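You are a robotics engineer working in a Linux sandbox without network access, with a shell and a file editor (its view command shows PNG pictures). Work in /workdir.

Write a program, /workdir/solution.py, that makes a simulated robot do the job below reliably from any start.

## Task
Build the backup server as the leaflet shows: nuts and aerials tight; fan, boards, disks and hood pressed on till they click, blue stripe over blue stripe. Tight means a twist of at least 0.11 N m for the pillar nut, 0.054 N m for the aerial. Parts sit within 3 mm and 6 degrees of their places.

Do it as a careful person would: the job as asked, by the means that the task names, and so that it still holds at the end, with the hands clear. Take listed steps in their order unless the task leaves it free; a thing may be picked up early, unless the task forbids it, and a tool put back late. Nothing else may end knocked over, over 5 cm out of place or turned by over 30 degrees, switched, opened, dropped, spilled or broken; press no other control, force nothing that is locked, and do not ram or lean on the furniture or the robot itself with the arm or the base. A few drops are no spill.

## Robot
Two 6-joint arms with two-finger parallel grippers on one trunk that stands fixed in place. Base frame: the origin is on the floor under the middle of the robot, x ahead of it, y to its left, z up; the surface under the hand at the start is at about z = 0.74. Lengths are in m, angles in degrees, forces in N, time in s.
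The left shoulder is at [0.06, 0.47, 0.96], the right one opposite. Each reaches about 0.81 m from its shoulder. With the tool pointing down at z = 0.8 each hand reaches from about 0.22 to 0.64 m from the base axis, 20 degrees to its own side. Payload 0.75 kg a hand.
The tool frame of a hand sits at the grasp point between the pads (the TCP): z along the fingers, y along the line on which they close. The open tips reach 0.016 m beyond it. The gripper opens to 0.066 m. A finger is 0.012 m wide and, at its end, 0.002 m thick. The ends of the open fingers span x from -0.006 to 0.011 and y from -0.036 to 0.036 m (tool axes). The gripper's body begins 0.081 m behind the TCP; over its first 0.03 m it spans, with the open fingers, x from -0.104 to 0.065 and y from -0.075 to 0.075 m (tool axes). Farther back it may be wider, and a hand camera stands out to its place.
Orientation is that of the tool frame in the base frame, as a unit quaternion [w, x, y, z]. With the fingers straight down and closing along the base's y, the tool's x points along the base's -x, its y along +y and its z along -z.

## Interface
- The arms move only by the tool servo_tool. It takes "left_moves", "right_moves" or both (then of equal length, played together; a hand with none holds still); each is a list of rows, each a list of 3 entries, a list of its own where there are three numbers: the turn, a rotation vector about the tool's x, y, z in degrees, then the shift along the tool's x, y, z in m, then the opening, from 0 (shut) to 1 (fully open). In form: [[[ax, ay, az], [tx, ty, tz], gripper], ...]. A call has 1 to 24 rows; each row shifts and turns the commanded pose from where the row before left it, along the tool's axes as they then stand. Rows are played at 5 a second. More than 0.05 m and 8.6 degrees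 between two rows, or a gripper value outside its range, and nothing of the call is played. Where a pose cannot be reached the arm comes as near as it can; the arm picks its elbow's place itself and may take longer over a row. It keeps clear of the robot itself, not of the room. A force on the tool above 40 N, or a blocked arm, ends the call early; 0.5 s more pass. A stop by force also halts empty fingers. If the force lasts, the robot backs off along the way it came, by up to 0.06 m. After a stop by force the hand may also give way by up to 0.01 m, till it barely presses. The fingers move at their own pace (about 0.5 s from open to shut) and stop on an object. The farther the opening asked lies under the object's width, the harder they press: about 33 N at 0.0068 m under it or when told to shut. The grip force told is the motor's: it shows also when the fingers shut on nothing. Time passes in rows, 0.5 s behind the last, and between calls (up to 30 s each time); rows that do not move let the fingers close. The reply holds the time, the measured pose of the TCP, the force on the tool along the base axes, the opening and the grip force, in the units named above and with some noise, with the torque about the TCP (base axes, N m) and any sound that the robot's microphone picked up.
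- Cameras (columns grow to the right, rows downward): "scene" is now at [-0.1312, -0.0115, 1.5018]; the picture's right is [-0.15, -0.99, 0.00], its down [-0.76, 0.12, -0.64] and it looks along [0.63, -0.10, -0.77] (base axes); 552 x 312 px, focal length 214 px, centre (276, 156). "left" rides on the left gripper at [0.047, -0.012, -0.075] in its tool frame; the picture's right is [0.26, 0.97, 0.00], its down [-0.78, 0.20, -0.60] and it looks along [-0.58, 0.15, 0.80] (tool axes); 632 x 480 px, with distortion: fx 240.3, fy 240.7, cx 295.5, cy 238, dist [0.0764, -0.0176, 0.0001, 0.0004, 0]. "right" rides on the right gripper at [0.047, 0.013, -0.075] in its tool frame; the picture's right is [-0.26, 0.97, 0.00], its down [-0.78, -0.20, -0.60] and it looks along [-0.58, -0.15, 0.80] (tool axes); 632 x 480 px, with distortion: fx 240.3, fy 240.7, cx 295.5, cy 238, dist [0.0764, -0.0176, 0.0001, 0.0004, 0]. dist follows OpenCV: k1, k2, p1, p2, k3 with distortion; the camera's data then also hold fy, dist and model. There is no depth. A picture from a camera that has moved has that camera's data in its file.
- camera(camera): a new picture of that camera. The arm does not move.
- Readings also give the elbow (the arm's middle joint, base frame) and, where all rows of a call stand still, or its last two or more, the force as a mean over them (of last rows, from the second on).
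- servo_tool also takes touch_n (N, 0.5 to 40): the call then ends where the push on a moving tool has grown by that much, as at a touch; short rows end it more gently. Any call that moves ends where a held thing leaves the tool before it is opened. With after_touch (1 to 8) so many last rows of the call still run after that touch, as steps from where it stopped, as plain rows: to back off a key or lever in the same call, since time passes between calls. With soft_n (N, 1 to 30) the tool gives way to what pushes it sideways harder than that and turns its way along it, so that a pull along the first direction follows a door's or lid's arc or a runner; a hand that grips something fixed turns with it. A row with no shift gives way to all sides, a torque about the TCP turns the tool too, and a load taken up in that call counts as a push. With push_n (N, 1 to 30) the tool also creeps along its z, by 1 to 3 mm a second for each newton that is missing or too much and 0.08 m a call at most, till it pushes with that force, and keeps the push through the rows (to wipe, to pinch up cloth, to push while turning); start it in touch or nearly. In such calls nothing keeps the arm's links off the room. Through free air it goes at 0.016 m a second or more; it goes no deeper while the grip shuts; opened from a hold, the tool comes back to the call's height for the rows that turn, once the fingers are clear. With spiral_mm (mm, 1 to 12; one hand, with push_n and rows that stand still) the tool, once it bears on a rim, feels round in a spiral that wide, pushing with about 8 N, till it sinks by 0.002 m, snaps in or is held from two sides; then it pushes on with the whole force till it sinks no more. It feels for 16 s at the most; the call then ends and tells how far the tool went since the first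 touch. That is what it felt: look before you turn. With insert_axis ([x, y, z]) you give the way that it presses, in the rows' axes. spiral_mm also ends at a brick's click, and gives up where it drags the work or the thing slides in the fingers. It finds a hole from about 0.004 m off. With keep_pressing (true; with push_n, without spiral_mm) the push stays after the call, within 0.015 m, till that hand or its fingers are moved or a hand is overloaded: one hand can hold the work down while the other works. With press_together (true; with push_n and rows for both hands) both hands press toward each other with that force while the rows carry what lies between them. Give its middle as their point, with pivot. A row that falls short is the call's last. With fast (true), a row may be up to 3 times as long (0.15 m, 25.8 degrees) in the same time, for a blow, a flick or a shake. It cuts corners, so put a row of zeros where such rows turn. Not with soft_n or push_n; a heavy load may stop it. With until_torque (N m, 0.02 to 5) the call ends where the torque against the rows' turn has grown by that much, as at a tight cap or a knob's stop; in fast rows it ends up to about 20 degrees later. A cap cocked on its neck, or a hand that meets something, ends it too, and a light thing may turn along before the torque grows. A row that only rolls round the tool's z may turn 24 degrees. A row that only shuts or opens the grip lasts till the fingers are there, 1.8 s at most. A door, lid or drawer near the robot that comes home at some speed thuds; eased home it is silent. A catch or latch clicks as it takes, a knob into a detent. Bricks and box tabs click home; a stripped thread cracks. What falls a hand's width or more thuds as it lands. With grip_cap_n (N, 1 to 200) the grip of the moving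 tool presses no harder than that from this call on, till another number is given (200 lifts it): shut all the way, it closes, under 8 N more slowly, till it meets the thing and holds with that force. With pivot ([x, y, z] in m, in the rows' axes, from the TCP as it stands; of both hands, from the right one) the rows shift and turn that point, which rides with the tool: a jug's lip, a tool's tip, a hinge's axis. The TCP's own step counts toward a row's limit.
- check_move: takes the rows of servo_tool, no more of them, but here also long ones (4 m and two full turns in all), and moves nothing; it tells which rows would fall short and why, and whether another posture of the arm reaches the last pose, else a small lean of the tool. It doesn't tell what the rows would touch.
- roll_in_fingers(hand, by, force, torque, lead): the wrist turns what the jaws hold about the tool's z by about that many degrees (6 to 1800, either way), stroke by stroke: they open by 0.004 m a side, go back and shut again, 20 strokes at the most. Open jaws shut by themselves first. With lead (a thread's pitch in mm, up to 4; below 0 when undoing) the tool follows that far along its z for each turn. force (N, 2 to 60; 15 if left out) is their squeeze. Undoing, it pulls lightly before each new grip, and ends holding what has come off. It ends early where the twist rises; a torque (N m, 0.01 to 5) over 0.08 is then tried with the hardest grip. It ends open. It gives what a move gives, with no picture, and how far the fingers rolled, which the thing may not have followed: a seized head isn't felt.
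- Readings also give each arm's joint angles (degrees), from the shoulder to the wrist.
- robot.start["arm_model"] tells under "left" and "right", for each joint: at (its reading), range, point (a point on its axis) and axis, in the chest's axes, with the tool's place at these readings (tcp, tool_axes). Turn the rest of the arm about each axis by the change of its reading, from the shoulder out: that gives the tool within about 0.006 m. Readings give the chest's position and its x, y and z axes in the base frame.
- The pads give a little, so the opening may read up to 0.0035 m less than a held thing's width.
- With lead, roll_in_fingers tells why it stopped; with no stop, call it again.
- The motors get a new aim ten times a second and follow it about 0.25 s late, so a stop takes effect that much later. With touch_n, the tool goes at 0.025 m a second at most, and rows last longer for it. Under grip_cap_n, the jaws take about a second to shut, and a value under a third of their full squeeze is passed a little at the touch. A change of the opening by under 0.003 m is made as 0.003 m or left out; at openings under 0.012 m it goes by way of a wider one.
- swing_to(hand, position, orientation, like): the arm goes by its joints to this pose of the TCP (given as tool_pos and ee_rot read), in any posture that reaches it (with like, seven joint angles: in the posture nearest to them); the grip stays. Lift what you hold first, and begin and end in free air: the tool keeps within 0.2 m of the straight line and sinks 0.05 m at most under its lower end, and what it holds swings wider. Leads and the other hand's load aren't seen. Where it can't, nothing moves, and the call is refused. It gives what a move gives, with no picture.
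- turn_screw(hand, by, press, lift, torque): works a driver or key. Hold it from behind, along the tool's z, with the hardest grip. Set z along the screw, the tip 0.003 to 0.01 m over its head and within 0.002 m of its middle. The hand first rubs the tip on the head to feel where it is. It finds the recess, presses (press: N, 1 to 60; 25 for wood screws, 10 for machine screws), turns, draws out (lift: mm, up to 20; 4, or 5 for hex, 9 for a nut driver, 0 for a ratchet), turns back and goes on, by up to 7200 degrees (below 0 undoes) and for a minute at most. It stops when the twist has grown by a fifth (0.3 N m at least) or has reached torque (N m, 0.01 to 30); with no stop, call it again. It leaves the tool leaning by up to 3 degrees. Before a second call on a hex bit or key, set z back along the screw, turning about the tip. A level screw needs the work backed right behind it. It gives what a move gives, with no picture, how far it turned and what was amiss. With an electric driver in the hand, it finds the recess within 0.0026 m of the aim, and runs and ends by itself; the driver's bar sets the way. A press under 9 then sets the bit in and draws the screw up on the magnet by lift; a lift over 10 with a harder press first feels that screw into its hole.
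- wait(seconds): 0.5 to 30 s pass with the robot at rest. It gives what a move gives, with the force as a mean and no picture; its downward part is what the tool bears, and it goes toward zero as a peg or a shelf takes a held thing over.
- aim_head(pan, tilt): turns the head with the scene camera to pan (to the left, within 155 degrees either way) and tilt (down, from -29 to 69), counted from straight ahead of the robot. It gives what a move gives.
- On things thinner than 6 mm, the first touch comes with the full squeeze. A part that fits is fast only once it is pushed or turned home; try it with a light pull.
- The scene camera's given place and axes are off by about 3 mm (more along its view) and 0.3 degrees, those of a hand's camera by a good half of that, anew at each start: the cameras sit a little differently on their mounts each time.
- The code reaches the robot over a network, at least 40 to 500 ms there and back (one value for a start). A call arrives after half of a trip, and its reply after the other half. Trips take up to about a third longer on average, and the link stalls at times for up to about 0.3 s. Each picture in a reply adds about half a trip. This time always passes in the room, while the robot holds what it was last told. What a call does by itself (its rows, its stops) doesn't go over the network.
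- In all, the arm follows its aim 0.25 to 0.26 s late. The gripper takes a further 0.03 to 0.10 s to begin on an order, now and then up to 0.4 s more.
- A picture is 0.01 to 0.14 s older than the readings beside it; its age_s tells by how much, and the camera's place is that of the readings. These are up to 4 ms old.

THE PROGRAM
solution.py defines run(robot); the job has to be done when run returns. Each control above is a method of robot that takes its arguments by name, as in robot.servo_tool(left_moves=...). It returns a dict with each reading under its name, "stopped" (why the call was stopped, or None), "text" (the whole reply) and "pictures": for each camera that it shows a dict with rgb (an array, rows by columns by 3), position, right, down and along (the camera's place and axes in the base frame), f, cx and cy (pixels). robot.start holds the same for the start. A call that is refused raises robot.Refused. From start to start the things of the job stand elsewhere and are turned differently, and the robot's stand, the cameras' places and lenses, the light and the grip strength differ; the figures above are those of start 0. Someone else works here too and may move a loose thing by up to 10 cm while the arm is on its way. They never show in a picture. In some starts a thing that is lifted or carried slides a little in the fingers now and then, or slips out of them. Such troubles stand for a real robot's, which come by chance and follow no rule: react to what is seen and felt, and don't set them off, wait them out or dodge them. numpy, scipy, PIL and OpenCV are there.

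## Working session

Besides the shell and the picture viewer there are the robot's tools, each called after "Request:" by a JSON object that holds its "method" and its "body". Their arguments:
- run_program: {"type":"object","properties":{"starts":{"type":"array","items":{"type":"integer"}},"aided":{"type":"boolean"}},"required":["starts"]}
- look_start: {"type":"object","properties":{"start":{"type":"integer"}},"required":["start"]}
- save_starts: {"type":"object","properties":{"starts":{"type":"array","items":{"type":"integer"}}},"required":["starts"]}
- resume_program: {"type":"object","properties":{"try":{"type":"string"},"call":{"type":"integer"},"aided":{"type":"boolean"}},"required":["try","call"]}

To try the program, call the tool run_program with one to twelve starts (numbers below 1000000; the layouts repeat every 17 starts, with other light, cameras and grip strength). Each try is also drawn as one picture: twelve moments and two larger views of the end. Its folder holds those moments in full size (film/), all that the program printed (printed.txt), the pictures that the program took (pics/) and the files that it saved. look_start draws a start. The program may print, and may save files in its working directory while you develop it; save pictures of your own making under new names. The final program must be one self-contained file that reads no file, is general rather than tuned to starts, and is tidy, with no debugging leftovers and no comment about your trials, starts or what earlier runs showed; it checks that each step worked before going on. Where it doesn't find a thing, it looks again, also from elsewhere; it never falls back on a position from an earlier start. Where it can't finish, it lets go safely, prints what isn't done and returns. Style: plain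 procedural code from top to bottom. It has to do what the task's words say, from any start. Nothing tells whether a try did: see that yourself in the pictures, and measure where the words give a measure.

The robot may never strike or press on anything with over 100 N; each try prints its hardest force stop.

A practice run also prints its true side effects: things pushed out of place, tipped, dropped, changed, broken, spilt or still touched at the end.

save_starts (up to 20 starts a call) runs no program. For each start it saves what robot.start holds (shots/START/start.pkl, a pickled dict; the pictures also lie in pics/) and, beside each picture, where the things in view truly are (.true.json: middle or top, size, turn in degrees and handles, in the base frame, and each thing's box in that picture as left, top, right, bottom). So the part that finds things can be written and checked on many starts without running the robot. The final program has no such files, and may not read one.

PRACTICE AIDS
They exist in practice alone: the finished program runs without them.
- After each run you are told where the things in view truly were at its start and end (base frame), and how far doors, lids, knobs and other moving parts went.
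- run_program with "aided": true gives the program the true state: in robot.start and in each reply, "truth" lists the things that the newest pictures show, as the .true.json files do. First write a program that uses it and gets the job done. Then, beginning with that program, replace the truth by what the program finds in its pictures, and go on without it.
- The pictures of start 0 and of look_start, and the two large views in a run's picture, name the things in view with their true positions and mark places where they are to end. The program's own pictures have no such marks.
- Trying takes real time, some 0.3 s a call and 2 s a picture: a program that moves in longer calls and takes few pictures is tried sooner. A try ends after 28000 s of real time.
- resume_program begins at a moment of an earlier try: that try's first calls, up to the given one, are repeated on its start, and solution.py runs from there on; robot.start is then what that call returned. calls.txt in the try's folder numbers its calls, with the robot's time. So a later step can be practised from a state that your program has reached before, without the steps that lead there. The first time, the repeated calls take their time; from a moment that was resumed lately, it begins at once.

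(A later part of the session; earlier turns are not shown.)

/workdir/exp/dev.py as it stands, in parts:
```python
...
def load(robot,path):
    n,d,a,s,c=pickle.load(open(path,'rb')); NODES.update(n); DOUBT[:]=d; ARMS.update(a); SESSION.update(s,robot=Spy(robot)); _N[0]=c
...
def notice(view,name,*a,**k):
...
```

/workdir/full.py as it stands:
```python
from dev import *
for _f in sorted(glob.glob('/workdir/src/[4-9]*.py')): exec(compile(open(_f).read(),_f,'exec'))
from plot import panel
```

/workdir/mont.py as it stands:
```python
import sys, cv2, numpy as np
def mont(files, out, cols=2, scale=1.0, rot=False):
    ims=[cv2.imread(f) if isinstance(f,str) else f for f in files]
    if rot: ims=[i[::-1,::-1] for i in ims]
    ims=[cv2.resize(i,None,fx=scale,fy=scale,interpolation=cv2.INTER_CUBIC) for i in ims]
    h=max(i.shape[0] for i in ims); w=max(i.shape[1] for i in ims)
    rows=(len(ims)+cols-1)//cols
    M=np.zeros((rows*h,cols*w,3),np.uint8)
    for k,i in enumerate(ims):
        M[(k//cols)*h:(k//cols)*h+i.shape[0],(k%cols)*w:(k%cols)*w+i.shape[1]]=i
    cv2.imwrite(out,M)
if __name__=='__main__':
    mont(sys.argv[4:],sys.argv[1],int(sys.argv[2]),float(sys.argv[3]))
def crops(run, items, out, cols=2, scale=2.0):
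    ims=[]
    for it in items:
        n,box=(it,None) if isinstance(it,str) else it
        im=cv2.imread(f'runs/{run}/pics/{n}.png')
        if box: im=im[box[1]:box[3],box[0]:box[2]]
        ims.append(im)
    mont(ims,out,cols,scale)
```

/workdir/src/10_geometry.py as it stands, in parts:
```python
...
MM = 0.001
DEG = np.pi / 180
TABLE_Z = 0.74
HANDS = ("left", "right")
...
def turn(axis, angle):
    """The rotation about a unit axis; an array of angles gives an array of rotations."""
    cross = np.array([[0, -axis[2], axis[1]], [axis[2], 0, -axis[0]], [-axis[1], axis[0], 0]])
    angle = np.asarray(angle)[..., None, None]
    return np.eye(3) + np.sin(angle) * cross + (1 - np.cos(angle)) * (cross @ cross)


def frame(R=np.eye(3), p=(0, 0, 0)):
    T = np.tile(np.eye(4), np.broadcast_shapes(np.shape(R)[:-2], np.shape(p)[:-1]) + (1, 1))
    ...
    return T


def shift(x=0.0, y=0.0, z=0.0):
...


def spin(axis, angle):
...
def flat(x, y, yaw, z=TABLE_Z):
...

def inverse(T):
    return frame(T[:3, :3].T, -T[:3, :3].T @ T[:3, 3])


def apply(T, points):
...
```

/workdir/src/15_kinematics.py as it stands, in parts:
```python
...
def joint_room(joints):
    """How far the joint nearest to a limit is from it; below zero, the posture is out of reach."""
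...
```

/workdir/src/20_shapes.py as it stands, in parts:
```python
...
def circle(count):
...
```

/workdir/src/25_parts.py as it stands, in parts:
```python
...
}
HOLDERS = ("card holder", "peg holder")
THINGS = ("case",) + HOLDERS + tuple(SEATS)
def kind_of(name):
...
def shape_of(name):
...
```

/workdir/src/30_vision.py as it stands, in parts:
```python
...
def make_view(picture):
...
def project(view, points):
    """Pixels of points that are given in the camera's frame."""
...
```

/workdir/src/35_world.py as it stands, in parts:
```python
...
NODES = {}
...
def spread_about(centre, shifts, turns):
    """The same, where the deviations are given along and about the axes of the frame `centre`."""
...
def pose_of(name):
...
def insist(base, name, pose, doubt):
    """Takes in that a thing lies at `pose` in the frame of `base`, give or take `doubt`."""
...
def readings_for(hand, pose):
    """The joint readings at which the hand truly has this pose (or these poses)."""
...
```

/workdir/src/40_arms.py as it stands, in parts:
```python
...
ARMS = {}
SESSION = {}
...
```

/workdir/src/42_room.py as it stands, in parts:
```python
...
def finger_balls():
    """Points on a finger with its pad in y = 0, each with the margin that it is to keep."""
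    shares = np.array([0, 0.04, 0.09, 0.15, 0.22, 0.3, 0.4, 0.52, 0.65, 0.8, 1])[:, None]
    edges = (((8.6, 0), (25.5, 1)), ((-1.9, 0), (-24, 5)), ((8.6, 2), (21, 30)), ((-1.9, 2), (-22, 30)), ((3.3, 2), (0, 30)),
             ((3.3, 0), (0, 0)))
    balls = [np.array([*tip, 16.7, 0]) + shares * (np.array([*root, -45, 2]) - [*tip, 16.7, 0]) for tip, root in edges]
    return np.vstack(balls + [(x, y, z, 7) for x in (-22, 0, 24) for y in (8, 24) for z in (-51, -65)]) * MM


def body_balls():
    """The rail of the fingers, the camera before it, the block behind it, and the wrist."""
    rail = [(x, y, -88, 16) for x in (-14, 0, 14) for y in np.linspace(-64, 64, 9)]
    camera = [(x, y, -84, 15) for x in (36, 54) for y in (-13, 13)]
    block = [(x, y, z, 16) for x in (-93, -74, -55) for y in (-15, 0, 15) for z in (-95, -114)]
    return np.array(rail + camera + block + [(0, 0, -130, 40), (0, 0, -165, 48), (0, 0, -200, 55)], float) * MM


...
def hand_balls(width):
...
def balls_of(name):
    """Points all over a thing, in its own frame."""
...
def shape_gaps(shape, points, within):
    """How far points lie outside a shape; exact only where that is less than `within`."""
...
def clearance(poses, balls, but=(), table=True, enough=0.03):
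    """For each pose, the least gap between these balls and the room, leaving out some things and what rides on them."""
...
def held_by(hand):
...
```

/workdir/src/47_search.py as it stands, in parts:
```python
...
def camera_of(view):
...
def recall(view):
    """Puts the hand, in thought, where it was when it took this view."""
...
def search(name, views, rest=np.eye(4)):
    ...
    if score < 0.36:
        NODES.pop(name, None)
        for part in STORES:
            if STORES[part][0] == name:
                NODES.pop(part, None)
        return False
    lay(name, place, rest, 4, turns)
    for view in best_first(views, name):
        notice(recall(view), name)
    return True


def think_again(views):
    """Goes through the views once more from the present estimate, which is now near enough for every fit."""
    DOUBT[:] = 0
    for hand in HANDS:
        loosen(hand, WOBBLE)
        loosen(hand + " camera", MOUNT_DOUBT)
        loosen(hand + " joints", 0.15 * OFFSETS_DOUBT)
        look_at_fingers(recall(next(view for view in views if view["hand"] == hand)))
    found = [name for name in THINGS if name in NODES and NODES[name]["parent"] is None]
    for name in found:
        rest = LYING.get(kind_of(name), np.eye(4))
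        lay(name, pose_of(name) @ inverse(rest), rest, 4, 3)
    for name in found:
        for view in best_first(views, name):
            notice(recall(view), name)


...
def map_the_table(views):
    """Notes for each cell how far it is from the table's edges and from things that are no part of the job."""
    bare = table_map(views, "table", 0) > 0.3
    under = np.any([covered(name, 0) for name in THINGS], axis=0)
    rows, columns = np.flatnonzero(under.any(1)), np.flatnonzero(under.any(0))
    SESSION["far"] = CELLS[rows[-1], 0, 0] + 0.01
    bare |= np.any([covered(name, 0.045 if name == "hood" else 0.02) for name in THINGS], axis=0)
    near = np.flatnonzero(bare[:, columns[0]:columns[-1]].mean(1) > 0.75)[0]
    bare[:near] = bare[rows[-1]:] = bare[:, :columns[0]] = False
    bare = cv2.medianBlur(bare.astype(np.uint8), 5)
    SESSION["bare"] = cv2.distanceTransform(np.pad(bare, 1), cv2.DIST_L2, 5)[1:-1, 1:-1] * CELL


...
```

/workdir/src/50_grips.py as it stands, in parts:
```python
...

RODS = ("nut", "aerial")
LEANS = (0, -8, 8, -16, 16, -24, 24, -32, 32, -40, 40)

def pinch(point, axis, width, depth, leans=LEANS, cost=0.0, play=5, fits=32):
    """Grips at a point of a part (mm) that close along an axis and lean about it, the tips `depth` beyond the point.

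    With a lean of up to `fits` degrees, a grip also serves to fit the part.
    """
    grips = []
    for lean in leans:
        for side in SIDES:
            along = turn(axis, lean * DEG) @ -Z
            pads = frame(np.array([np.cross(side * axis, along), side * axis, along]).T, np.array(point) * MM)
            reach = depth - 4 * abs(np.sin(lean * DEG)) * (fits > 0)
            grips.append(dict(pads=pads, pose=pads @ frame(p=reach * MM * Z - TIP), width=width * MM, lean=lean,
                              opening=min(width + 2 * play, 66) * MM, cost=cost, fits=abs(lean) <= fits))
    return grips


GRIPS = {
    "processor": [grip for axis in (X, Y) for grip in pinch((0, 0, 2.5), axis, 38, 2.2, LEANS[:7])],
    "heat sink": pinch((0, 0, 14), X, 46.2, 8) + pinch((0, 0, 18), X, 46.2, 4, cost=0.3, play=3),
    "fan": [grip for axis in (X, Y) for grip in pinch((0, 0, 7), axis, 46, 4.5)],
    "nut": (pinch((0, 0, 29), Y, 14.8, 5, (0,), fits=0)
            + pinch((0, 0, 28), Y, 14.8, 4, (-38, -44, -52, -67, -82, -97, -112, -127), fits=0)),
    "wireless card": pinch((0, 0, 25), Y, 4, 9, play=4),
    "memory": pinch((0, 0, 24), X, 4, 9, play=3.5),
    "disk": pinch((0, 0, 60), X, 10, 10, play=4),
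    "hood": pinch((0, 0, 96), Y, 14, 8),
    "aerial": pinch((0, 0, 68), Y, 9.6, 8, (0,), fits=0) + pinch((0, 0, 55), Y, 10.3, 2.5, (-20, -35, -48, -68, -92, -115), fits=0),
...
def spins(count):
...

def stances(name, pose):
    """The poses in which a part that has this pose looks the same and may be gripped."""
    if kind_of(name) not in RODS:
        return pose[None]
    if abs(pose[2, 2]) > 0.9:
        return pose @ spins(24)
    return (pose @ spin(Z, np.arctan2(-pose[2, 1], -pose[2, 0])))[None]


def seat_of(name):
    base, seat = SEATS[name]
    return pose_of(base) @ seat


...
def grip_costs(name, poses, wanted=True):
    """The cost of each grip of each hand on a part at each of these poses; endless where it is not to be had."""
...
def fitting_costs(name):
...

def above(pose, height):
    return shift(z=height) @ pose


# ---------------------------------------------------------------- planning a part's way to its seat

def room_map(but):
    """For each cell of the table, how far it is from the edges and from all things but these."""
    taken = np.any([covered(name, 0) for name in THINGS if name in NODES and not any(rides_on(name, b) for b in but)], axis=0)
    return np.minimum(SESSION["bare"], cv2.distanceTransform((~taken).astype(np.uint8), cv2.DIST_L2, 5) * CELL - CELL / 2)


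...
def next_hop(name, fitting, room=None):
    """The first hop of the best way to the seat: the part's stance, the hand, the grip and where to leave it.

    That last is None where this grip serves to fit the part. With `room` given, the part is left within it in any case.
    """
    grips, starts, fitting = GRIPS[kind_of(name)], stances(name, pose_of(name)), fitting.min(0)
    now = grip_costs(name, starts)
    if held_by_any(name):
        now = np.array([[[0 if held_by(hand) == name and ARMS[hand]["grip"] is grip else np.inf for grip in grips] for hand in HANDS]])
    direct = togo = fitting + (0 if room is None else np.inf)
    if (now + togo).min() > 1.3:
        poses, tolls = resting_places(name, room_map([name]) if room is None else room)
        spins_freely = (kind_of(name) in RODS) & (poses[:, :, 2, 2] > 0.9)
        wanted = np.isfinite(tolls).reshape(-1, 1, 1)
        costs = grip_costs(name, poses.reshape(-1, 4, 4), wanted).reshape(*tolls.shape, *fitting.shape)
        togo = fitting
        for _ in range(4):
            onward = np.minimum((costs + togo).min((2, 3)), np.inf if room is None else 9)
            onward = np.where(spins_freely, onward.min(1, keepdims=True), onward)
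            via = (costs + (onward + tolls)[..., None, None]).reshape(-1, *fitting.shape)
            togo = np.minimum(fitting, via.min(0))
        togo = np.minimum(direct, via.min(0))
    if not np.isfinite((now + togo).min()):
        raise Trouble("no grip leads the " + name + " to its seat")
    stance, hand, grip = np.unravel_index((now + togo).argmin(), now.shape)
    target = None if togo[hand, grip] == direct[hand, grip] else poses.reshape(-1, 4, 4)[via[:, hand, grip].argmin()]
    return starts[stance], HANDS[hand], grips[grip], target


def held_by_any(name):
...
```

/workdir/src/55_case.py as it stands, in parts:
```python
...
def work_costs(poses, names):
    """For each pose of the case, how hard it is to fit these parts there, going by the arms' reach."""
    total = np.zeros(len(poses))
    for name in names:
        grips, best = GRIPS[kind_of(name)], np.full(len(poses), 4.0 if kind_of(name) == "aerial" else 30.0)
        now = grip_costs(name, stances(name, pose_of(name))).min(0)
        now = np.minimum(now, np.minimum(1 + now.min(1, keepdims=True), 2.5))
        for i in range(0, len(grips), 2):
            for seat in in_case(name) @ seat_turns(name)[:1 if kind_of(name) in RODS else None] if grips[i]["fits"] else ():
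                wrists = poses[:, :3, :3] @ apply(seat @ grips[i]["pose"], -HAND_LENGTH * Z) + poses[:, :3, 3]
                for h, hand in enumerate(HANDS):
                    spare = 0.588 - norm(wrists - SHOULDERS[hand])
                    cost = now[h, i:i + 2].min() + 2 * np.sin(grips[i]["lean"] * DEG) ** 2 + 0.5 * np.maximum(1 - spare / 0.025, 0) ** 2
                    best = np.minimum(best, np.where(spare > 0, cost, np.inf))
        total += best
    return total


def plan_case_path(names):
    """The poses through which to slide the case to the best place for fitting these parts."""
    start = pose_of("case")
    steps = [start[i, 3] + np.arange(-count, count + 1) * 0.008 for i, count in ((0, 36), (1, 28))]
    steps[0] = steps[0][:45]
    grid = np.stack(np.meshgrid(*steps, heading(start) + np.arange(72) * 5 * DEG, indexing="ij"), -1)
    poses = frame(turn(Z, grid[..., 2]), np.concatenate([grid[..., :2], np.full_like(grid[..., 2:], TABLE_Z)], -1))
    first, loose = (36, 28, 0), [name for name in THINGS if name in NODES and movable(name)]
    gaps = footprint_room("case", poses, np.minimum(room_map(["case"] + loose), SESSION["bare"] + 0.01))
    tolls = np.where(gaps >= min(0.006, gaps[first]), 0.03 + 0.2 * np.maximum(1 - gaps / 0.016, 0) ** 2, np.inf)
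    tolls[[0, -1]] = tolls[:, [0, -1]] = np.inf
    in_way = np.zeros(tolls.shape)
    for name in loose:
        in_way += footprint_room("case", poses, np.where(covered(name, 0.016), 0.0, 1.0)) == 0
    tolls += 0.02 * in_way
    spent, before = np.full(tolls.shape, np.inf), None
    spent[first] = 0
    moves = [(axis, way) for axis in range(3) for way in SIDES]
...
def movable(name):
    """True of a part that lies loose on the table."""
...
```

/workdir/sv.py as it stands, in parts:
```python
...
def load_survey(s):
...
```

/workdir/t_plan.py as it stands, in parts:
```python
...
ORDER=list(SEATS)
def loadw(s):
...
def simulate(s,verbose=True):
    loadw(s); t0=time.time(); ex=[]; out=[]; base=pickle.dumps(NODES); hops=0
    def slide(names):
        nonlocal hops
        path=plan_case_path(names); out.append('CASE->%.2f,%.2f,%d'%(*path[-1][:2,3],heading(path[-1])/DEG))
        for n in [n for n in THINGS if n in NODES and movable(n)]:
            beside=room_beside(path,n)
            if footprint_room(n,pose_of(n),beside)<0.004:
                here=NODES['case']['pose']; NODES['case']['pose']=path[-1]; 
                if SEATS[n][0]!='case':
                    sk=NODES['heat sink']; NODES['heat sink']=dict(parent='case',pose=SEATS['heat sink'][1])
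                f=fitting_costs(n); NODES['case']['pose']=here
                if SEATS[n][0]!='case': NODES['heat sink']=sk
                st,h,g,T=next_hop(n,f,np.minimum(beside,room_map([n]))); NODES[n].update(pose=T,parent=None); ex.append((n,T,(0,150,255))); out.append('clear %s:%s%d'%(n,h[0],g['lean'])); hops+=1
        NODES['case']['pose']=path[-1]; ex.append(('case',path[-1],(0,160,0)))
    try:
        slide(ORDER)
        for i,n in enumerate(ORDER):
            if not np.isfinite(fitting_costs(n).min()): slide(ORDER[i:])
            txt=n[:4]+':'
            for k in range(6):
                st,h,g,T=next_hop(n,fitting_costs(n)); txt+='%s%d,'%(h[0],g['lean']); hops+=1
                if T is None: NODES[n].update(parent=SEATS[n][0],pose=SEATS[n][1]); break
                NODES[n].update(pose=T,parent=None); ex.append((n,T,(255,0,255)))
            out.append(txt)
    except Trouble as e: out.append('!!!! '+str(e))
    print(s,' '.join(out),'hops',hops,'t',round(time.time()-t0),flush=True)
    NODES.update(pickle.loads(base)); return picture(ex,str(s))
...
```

View /workdir/v/a.png

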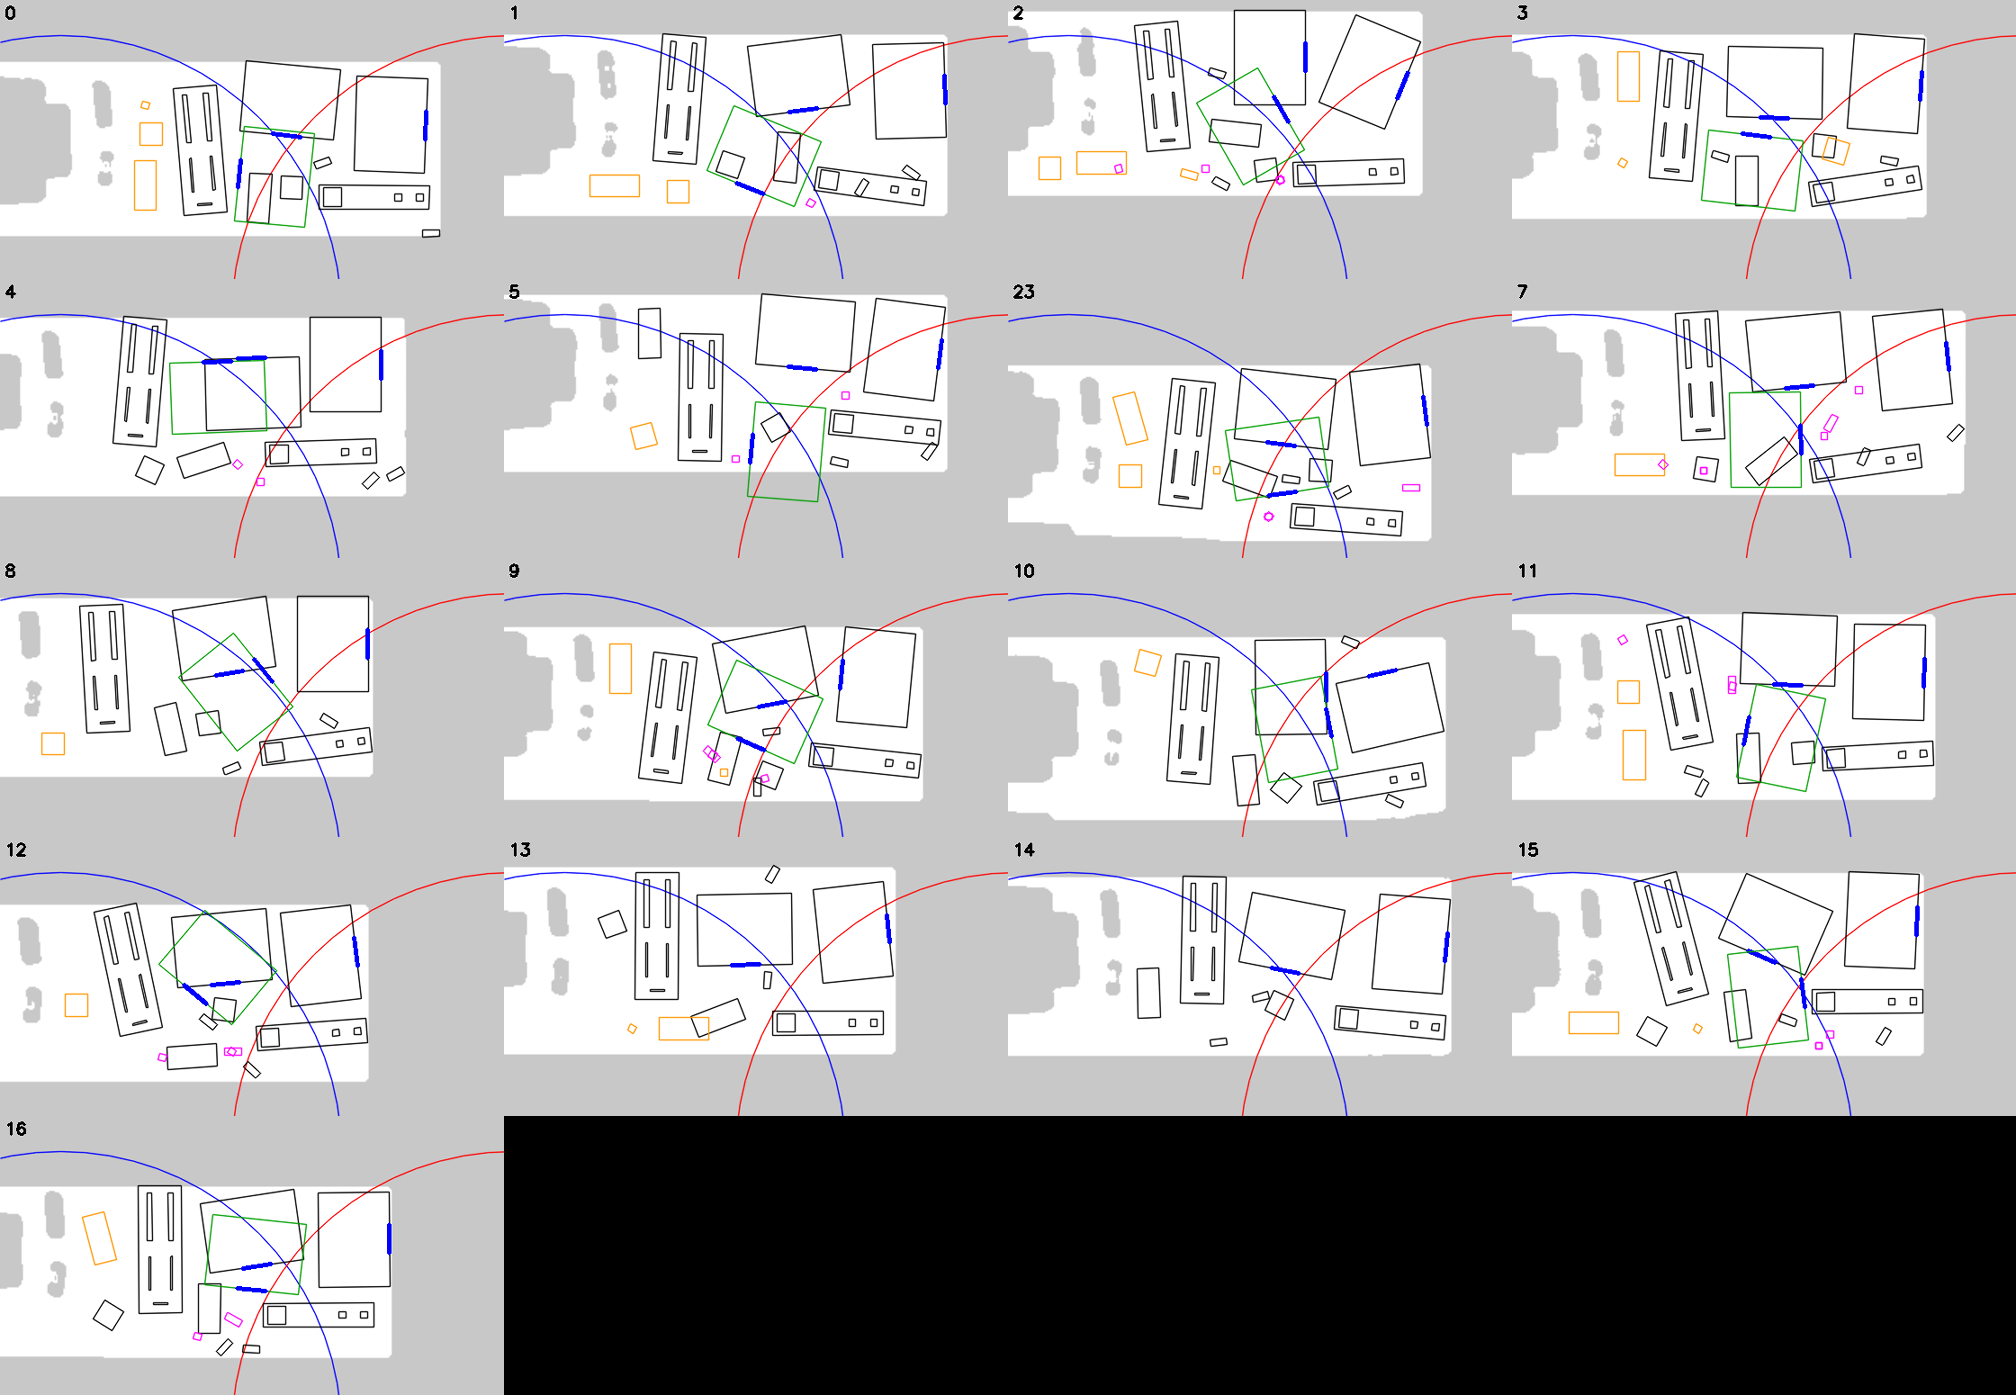

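```bash
cd /workdir && python3 - <<'EOF'
p='/workdir/src/50_grips.py'; s=open(p).read()
s=s.replace("along = turn(axis, lean * DEG) @ -Z\n","along = turn(axis, lean * DEG) @ (X if axis is Z else -Z)\n")
s=s.replace("fits=abs(lean) <= fits))","fits=abs(lean) <= fits and axis is not Z))")
s=s.replace('''            + pinch((0, 0, 28), Y, 14.8, 4, (-38, -44, -52, -67, -82, -97, -112, -127), fits=0)),''',
'''            + pinch((0, 0, 28), Y, 14.8, 4, (-38, -44, -52, -67, -82, -97, -112, -127), fits=0)
            + pinch((0, 0, 28), Y, 14.8, 3, (-33, -44, -82, -120, -131), cost=0.3, play=11, fits=0)
            + pinch((0, 0, 28), Y, 14.8, 3, (-60, -82, -104), cost=0.3, play=2.5, fits=0)
            + pinch((0, 0, 17), Z, 33.6, 2.5, (0,), cost=0.5, play=4, fits=0)
            + pinch((0, 0, 17), Z, 33.6, 0.5, (-45, -25, 25, 45), cost=0.8, fits=0)),''')
a=s.index('def stances'); b=s.index('def seat_of')
s=s[:a]+'''def stances(name):
    """The poses that a part may be taken to have when it is gripped, and what each costs.

    A rod looks the same when it is spun, and a lying one swings into line between the closing pads.
    """
    pose = pose_of(name)
    if kind_of(name) not in RODS or held_by_any(name):
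        return pose[None], np.zeros(1)
    if abs(pose[2, 2]) > 0.9:
        return pose @ spins(24), np.zeros(24)
    pose = pose @ spin(Z, np.arctan2(pose[2, 1], pose[2, 0]) + np.pi)
    head = shift(*apply(pose, GRIPS[kind_of(name)][2]["pads"][:3, 3]))
    roll, skew = np.array([(roll, skew) for roll in (0, -11, 11, -22, 22) for skew in (0, -12, 12, -24, 24, -36, 36)]).T
    return head @ spin(Z, skew * DEG) @ inverse(head) @ pose @ spin(Z, roll * DEG), np.abs(roll) / 40 + np.abs(skew) / 40


def picking_costs(name):
    """The stances of a part where it is now, and the cost of each grip on each."""
    poses, extra = stances(name)
    if held_by_any(name):
        return poses, np.array([[[0 if held_by(hand) == name and ARMS[hand]["grip"] is grip else np.inf
                                  for grip in GRIPS[kind_of(name)]] for hand in HANDS]])
    costs = grip_costs(name, poses) + extra[:, None, None]
    for i, grip in enumerate(GRIPS[kind_of(name)] if kind_of(name) in RODS else ()):
        fingers = np.einsum("sij,bj->sbi", inverse(pose_of(name)) @ poses @ grip["pose"], hand_points(grip["opening"]))
        costs[shape_gaps(shape_of(name), fingers[..., :3], 1).min(1) < 2 * MM, :, i] = np.inf
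    return poses, costs


def hand_points(width):
    return hand_balls(width) * (1, 1, 1, 0) + (0, 0, 0, 1)


'''+s[b:]
a=s.index('    grips, starts, fitting = '); b=s.index('    direct = togo')
s=s[:a]+'''    grips, fitting = GRIPS[kind_of(name)], fitting.min(0)
    starts, now = picking_costs(name)
'''+s[b:]
s=s.replace('''        wanted = np.isfinite(tolls).reshape(-1, 1, 1)
''','''        wanted = np.isfinite(tolls).reshape(-1, 1, 1) & ([grip["cost"] == 0 for grip in grips] | np.isfinite(now).any((0, 1)))
''')
s=s.replace('''def room_map(but):
    """For each cell of the table, how far it is from the edges and from all things but these."""''','''def room_map(but, overhang=0.0):
    """For each cell of the table, how far it is from the edges and from all things but these."""''')
s=s.replace('np.minimum(SESSION["bare"], cv2','np.minimum(SESSION["bare"] + overhang * (SESSION["bare"] > 0),\n                      cv2')
open(p,'w').write(s)
p='/workdir/src/55_case.py'; s=open(p).read()
s=s.replace('np.minimum(room_map(["case"] + loose), SESSION["bare"] + 0.01)','room_map(["case"] + loose, 0.012)').replace("min(0.006, gaps[first])","np.clip(gaps[first], 0.001, 0.006)")
s=s.replace('''        now = grip_costs(name, stances(name, pose_of(name))).min(0)
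        now = np.minimum(now, np.minimum(1 + now.min(1, keepdims=True), 2.5))''','''        now = picking_costs(name)[1].min(0)
        now = np.minimum(now, np.minimum(1.2 + now.min(1, keepdims=True), 5 if name == "hood" else 2.5))''')
open(p,'w').write(s)
p='/workdir/src/47_search.py'; s=open(p).read()
s=s.replace("bare[rows[-1]:]","bare[rows[-1] + 4:]").replace("bare[:, :columns[0]]","bare[:, :max(columns[0] - 3, 0)]")
open(p,'w').write(s)
p='/workdir/t_plan.py'; s=open(p).read()
s=s.replace("for n in [n for n in THINGS if n in NODES and movable(n)]:","for n in sorted([n for n in THINGS if n in NODES and movable(n)],key=lambda n:'nut' in n):")
s=s.replace("if not np.isfinite(fitting_costs(n).min()): slide(ORDER[i:])","""try: next_hop(n,fitting_costs(n))
            except Trouble: out.append('RESLIDE'); slide([n]*3+ORDER[i+1:])""")
open(p,'w').write(s)
EOF
export OMP_NUM_THREADS=1 OPENBLAS_NUM_THREADS=1; cat > allplan.sh <<'EOF'
export OMP_NUM_THREADS=1 OPENBLAS_NUM_THREADS=1
(python3 t_plan.py 23 0 1 2 3 4 5 7 8 > /tmp/a.txt 2>&1 &  python3 t_plan.py 9 10 11 12 13 14 15 16 > /tmp/b.txt 2>&1; wait; cat /tmp/a.txt /tmp/b.txt | sed 's/wire:l0, memo:l0, memo:l0, disk:l0, disk:l0,/cards/; s/heat sink/sink/g'); python3 -c "
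from mont import mont
mont([f'/tmp/plan{s}.png' for s in (0,1,2,3,4,5,23,7,8,9,10,11,12,13,14,15,16)],'v/a.png',4,0.9)"
EOF
(python3 t_search.py 23 0 1 2 3 4 5 7 8 > /tmp/a.txt &  python3 t_search.py 9 10 11 12 13 14 15 16 > /tmp/b.txt; wait; cat /tmp/a.txt /tmp/b.txt | grep -c MISS); bash allplan.sh
```

```text
0
23 CASE->0.41,0.04,-106 clear fan:l-8 proc:l0, heat:l0, nut :r-67,l0, nut :l-67,l0, fan:l0, wire:l0, memo:l0, memo:l0, disk:l8, disk:l8, hood:r16, aeri:r0,l0, aeri:r0, hops 17 t 56
0 CASE->0.33,0.02,174 clear sink:l0 clear fan:l0 clear nut 1:l-52 proc:r-8, heat:l0, nut :l0, nut :r-97,l-38,r0, fan:l0, cards hood:r0, aeri:r0, aeri:r0, hops 18 t 34
1 CASE->0.39,0.06,-112 clear sink:l-8 clear fan:l0 proc:l-16, heat:l0, nut :r-52,l0, nut :r25,r-52,l0, fan:l0, wire:l0, memo:l0, memo:l0, disk:l0, disk:l8, hood:r16, aeri:r0,l0, aeri:r0, hops 19 t 42
2 CASE->0.46,0.09,30 clear sink:l0 clear fan:l0 clear nut 2:l-67 proc:l-8, heat:l0, nut :l-44,l0, nut :l0, fan:l0, wire:l-8, memo:l0, memo:l0, disk:l0, disk:l0, hood:r-32, aeri:r0,l0, aeri:r0,l0, hops 19 t 34
3 CASE->0.36,0.10,83 clear sink:l0 clear nut 1:l-67 proc:l-8, heat:l0, nut :l0, nut :r0,l-67,l0, fan:r-16, cards hood:r-16, aeri:r0, aeri:r-35,l0, hops 18 t 33
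4 CASE->0.47,0.14,92 proc:l0, heat:l0, nut :r-38,l0, nut :r-52,l0, fan:l0, wire:l16, memo:l0, memo:l0, disk:l0, disk:l0, RESLIDE CASE->0.48,0.07,27 hood:r-32, aeri:r0,l0, aeri:r0,l0, hops 17 t 58
5 CASE->0.43,0.04,10 clear fan:l8 proc:r16, heat:l-8, nut :r-44,r0, nut :r-97,l-52,l0, fan:l0, wire:l-8, memo:l0, memo:l0, disk:l-8, disk:l-8, hood:r-24, aeri:r0,l-20,l0, aeri:r0,l-20,l0, hops 21 t 43
7 CASE->0.38,0.06,0 clear sink:l0 proc:l-8, heat:l0, nut :r-67,r0, nut :r-52,l0, fan:l0, wire:l0, memo:l0, memo:l0, disk:l0, disk:l8, hood:r-24, aeri:l-48,l0, aeri:r0,l-20,l0, hops 19 t 48
8 CASE->0.44,0.11,38 clear fan:l0 proc:l0, heat:l0, RESLIDE CASE->0.44,0.11,38 !!!! no grip leads the nut 1 to its seat hops 3 t 25
9 CASE->0.40,0.05,-114 clear sink:l0 clear nut 1:l-38 proc:l-8, heat:l0, nut :l0, nut :l-112,l-44,l0, fan:l0, wire:l0, memo:l0, memo:l0, disk:l0, disk:l8, hood:r16, aeri:r0,l0, aeri:r0, hops 18 t 41
10 CASE->0.36,0.00,10 clear fan:l16 proc:r0, heat:l0, RESLIDE CASE->0.31,0.03,140 !!!! no grip leads the nut 1 to its seat hops 3 t 28
11 CASE->0.33,0.04,168 clear sink:l0 clear fan:l0 proc:r-8, heat:l0, nut :l-60,l0, nut :l-67,l0, fan:l0, cards hood:r8, aeri:r0, aeri:r0, hops 17 t 41
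12 CASE->0.42,0.13,45 clear fan:l0 clear nut 2:l-44 proc:l0, heat:l0, nut :l-97,l-44,l0, nut :l0, fan:l0, wire:l8, memo:l0, memo:l0, disk:l0, disk:l0, hood:r-32, aeri:r0,l0, aeri:r0,l0, hops 19 t 49
13 CASE->0.45,0.10,31 clear sink:l0 clear nut 1:l-38 !!!! no grip leads the nut 2 to its seat hops 2 t 17
14 CASE->0.38,0.01,169 clear fan:l0 clear nut 2:r-44 proc:r-8, heat:l-8, nut :l-52,l0, nut :r0, fan:l-8, wire:l8, memo:l24, memo:l0, disk:l0, disk:l8, hood:r0, aeri:r0, aeri:r0, hops 16 t 28
15 CASE->0.38,0.06,11 clear sink:l0 clear nut 2:l-38 proc:r16, heat:l0, nut :r-52,r0, nut :l0, fan:l0, cards hood:r-16, aeri:r0,l0, aeri:r0,l0, hops 18 t 35
16 CASE->0.44,0.06,18 clear sink:l0 proc:l0, heat:l0, nut :l-112,l-44,l0, nut :r-38,l0, fan:l0, wire:l-8, memo:l0, memo:l0, disk:l0, disk:l-8, hood:r-24, aeri:r0,l0, aeri:r0,l0, hops 19 t 58
```

```bash
cd /workdir && cat > t1.py <<'EOF'
from t_plan import *
for s,n in ((8,'nut 1'),(10,'nut 1'),(13,'nut 2')):
    loadw(s); print('==',s,pose_of(n)[:3,3],'axis',pose_of(n)[:3,2],'far',SESSION['far']); 
    if s!=8: NODES['case']['pose']=flat(0.38,0.05,0)
    P,extra=stances(n); R=[]
    for i,g in enumerate(GRIPS['nut']):
        T=P@g['pose']; B=hand_balls(g['opening'])
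        for h in HANDS:
            room=joint_room(readings_for(h,T))/DEG
            low=((T[:,2,:3]@B[:,:3].T-B[:,3]).min(1)+T[:,2,3]-TABLE_Z)/MM
            gap=clearance(T,B,[n],table=False)/MM
            own=shape_gaps(shape_of(n),np.einsum("sij,bj->sbi", inverse(pose_of(n)) @ T, hand_points(g["opening"]))[...,:3],1).min(1)/MM
            for k in range(len(P)): R.append((min(room[k],low[k]+1.5,gap[k]+1,own[k]-2),h,i,g['lean'],k,room[k],low[k],gap[k],own[k],np.arccos(-T[k,2,2])/DEG))
    for r in sorted(R,key=lambda r:-r[0])[:5]: print(r[1:5],np.round(r[5:],1))
EOF
python3 t1.py
```

```text
== 8 [ 0.389 -0.074  0.74 ] axis [-0.538 -0.831  0.139] far 0.6480000000000005
('right', 38, -25, 32) [14.  -1.7  3.4  2.2  8.6]
('right', 41, 25, 27) [17.6 -1.7 -0.1  3.1  8.6]
('right', 40, 25, 25) [16.  -1.7  2.9  2.2  8.6]
('right', 40, 25, 27) [17.1 -1.7  4.4  3.1  8.6]
('right', 39, -25, 34) [15.1 -1.7 -1.4  3.2  8.6]
== 10 [ 0.205 -0.224  0.744] axis [0.418 0.893 0.168] far 0.5670000000000004
('right', 2, -38, 24) [17.  -2.4 -1.   3.  46. ]
('right', 4, -44, 10) [14.  -0.  -3.7  3.3 37.5]
('right', 2, -38, 10) [13.  -0.2 -3.9  3.1 43.3]
('right', 6, -52, 26) [24.8 -2.  -4.2  2.6 34.6]
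('right', 28, -60, 18) [14.6  2.1 -4.4  1.5 22.8]
== 13 [0.627 0.046 0.747] axis [ 0.861 -0.501  0.094] far 0.6690000000000005
('left', 27, -131, 23) [-5.  -3.5  6.4  9.1 50.6]
('left', 27, -131, 31) [-5.1 -3.5  8.   5.  50.6]
('left', 27, -131, 33) [-5.4 -3.5  5.9  1.  50.6]
('left', 27, -131, 25) [-5.6 -3.5  9.3  4.9 50.6]
('left', 26, -131, 17) [-5.9 -4.4  5.5  5.7 47.5]
```

```bash
cd /workdir && python3 - <<'EOF'
p='/workdir/src/42_room.py'; s=open(p).read()
s=s.replace("rail = [(x, y, -88, 16)","rail = [(x, y, -95, 16)").replace("for z in (-51, -65)]","for z in (-51, -64, -77)]").replace("(x, y, -84, 15) for x in (36, 54)","(x, y, -84, 13) for x in (38, 54)")
open(p,'w').write(s)
p='/workdir/src/47_search.py'; s=open(p).read()
s=s.replace('''def think_again(views):''','''def ground(name):
    """Takes in that a loose part touches what lies under it."""
    drops = np.arange(6, -12, -0.25) * MM
    clear = clearance(frame(p=np.outer(drops, Z)) @ pose_of(name), balls_of(name), [name]) > 0
    if clear[0] and not clear[-1]:
        level = frame(pose_of(name)[:3, :3].T)
        insist(None, name, above(pose_of(name), drops[clear.argmin()]), spread_about(level, (50, 50, 0.4), 90))


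def think_again(views):''')
s=s.replace('''            notice(recall(view), name)


def covered''','''            notice(recall(view), name)
        if kind_of(name) in RODS:
            ground(name)


def covered''')
open(p,'w').write(s)
p='/workdir/src/50_grips.py'; s=open(p).read()
s=s.replace('RODS = ("nut", "aerial")\n','').replace('''def above(pose, height):
    return shift(z=height) @ pose


''','')
open(p,'w').write(s)
p='/workdir/src/25_parts.py'; s=open(p).read()
s=s.replace('HOLDERS = (','RODS = ("nut", "aerial")\nHOLDERS = (')
open(p,'w').write(s)
p='/workdir/src/10_geometry.py'; s=open(p).read()
s=s.replace('def inverse(T):','''def above(pose, height):
    return shift(z=height) @ pose


def inverse(T):''')
open(p,'w').write(s)
EOF
python3 t_search.py 8 10 13; python3 t1.py; cat > t2.py <<'EOF'
from t_plan import *
loadw(13); n='nut 2'; NODES['case']['pose']=flat(0.38,0.05,0); P,extra=stances(n)
for i,g in enumerate(GRIPS['nut']):
    if g['lean']<-120:
        T=P[:3]@g['pose']; print(i,g['lean'],np.round(readings_for('left',T)/DEG).tolist())
EOF
python3 t2.py
```

```text
8 case:0,-1,-1/1 hood:0,-1,0/0 card:-1,0,0/0 peg :0,0,0/0 fan:1,0,0/0 heat:-1,-2,0/1 nut :0,0,-1/0 nut :-1,0,0/0 9
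10 case:1,2,-1/1 hood:3,2,0/1 card:0,3,0/1 peg :2,2,0/0 fan:0,0,0/0 heat:1,1,0/1 nut :2,0,0/-2 nut :3,3,-1/2 8
13 case:3,3,-1/0 hood:3,2,0/0 card:3,4,0/0 peg :3,1,0/0 fan:4,3,0/0 heat:3,2,0/0 nut :3,2,0/-1 nut :2,2,2/3 7
== 8 [ 0.388 -0.074  0.744] axis [-0.536 -0.834  0.133] far 0.6480000000000005
('right', 38, -25, 30) [14.6  2.4  1.6  3.9  8.2]
('right', 41, 25, 22) [14.7  2.4  1.3  3.9  8.2]
('right', 23, -82, 5) [17.1  4.8  0.9  7.   0.4]
('right', 40, 25, 8) [13.5  1.4  1.1  3.5 15.9]
('left', 43, 45, 22) [ 2.2  0.7  0.3  3.6 24.2]
== 10 [ 0.205 -0.224  0.744] axis [0.418 0.893 0.168] far 0.5670000000000004
('right', 2, -38, 24) [17.  -2.4 -1.   3.  46. ]
('right', 4, -44, 24) [20.6 -2.2 -3.1  3.2 40.9]
('right', 20, -44, 24) [20.6 -3.7 -2.8  7.8 40.9]
('right', 28, -60, 5) [11.   4.3 -3.5  0.1 20.3]
('right', 41, 25, 25) [10.7  2.3 -3.6  2.2 10.1]
== 13 [0.627 0.046 0.747] axis [ 0.859 -0.503  0.096] far 0.6690000000000005
('left', 27, -131, 23) [-5.  -3.4  6.4  9.1 50.7]
('left', 27, -131, 31) [-5.  -3.4  8.   5.  50.7]
('left', 27, -131, 33) [-5.4 -3.4  5.9  1.  50.7]
('left', 27, -131, 25) [-5.5 -3.4  9.3  4.9 50.7]
('left', 26, -131, 17) [-5.8 -4.5  5.6  5.7 47.6]
16 -127 [[-37.0, 73.0, 34.0, 7.0, 32.0, 166.0], [-34.0, 73.0, 34.0, -12.0, 32.0, -167.0], [-40.0, 78.0, 24.0, 21.0, 41.0, 145.0]]
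17 -127 [[-37.0, 75.0, 29.0, 7.0, 35.0, -13.0], [-34.0, 75.0, 29.0, -11.0, 35.0, 13.0], [-40.0, 84.0, 11.0, 18.0, 48.0, -31.0]]
26 -131 [[-37.0, 70.0, 42.0, 12.0, 23.0, 161.0], [-34.0, 70.0, 42.0, -17.0, 23.0, -162.0], [-40.0, 74.0, 35.0, 30.0, 33.0, 135.0]]
27 -131 [[-37.0, 71.0, 39.0, 11.0, 25.0, -18.0], [-34.0, 71.0, 39.0, -16.0, 25.0, 17.0], [-40.0, 75.0, 31.0, 28.0, 35.0, -42.0]]
```

```bash
cd /workdir && cat > t2.py <<'EOF'
from t_plan import *
from sv import load_survey
loadw(10); V,T=load_survey(10); ims=[]
L=pickle.load(open('runs/017_start10/survey.pkl','rb'))
sc=make_view(L[-1]['pic'])
for v,cam in ((V[4],camera_of(V[4])),(V[0],camera_of(V[0])),(sc,sc['told'])):
    im=cv2.resize(np.clip(255*(v['rgb'][...,::-1]/255.)**0.6,0,255).astype(np.uint8),None,fx=1.5,fy=1.5,interpolation=cv2.INTER_CUBIC)
    for x,z,c in ((0.18,0.833,(0,255,0)),(0.18,0.80,(0,0,255)),(0.165,0.74,(255,0,0))):
        for p in project(v,apply(inverse(cam),[(x,y,z) for y in np.arange(-.5,.5,.02)]))*1.5: cv2.circle(im,tuple(p.astype(int)),1,c,-1)
    ims.append(im)
mont(ims,'v/a.png',2,1)
EOF
python3 t2.py
```

```text
(no output)
```

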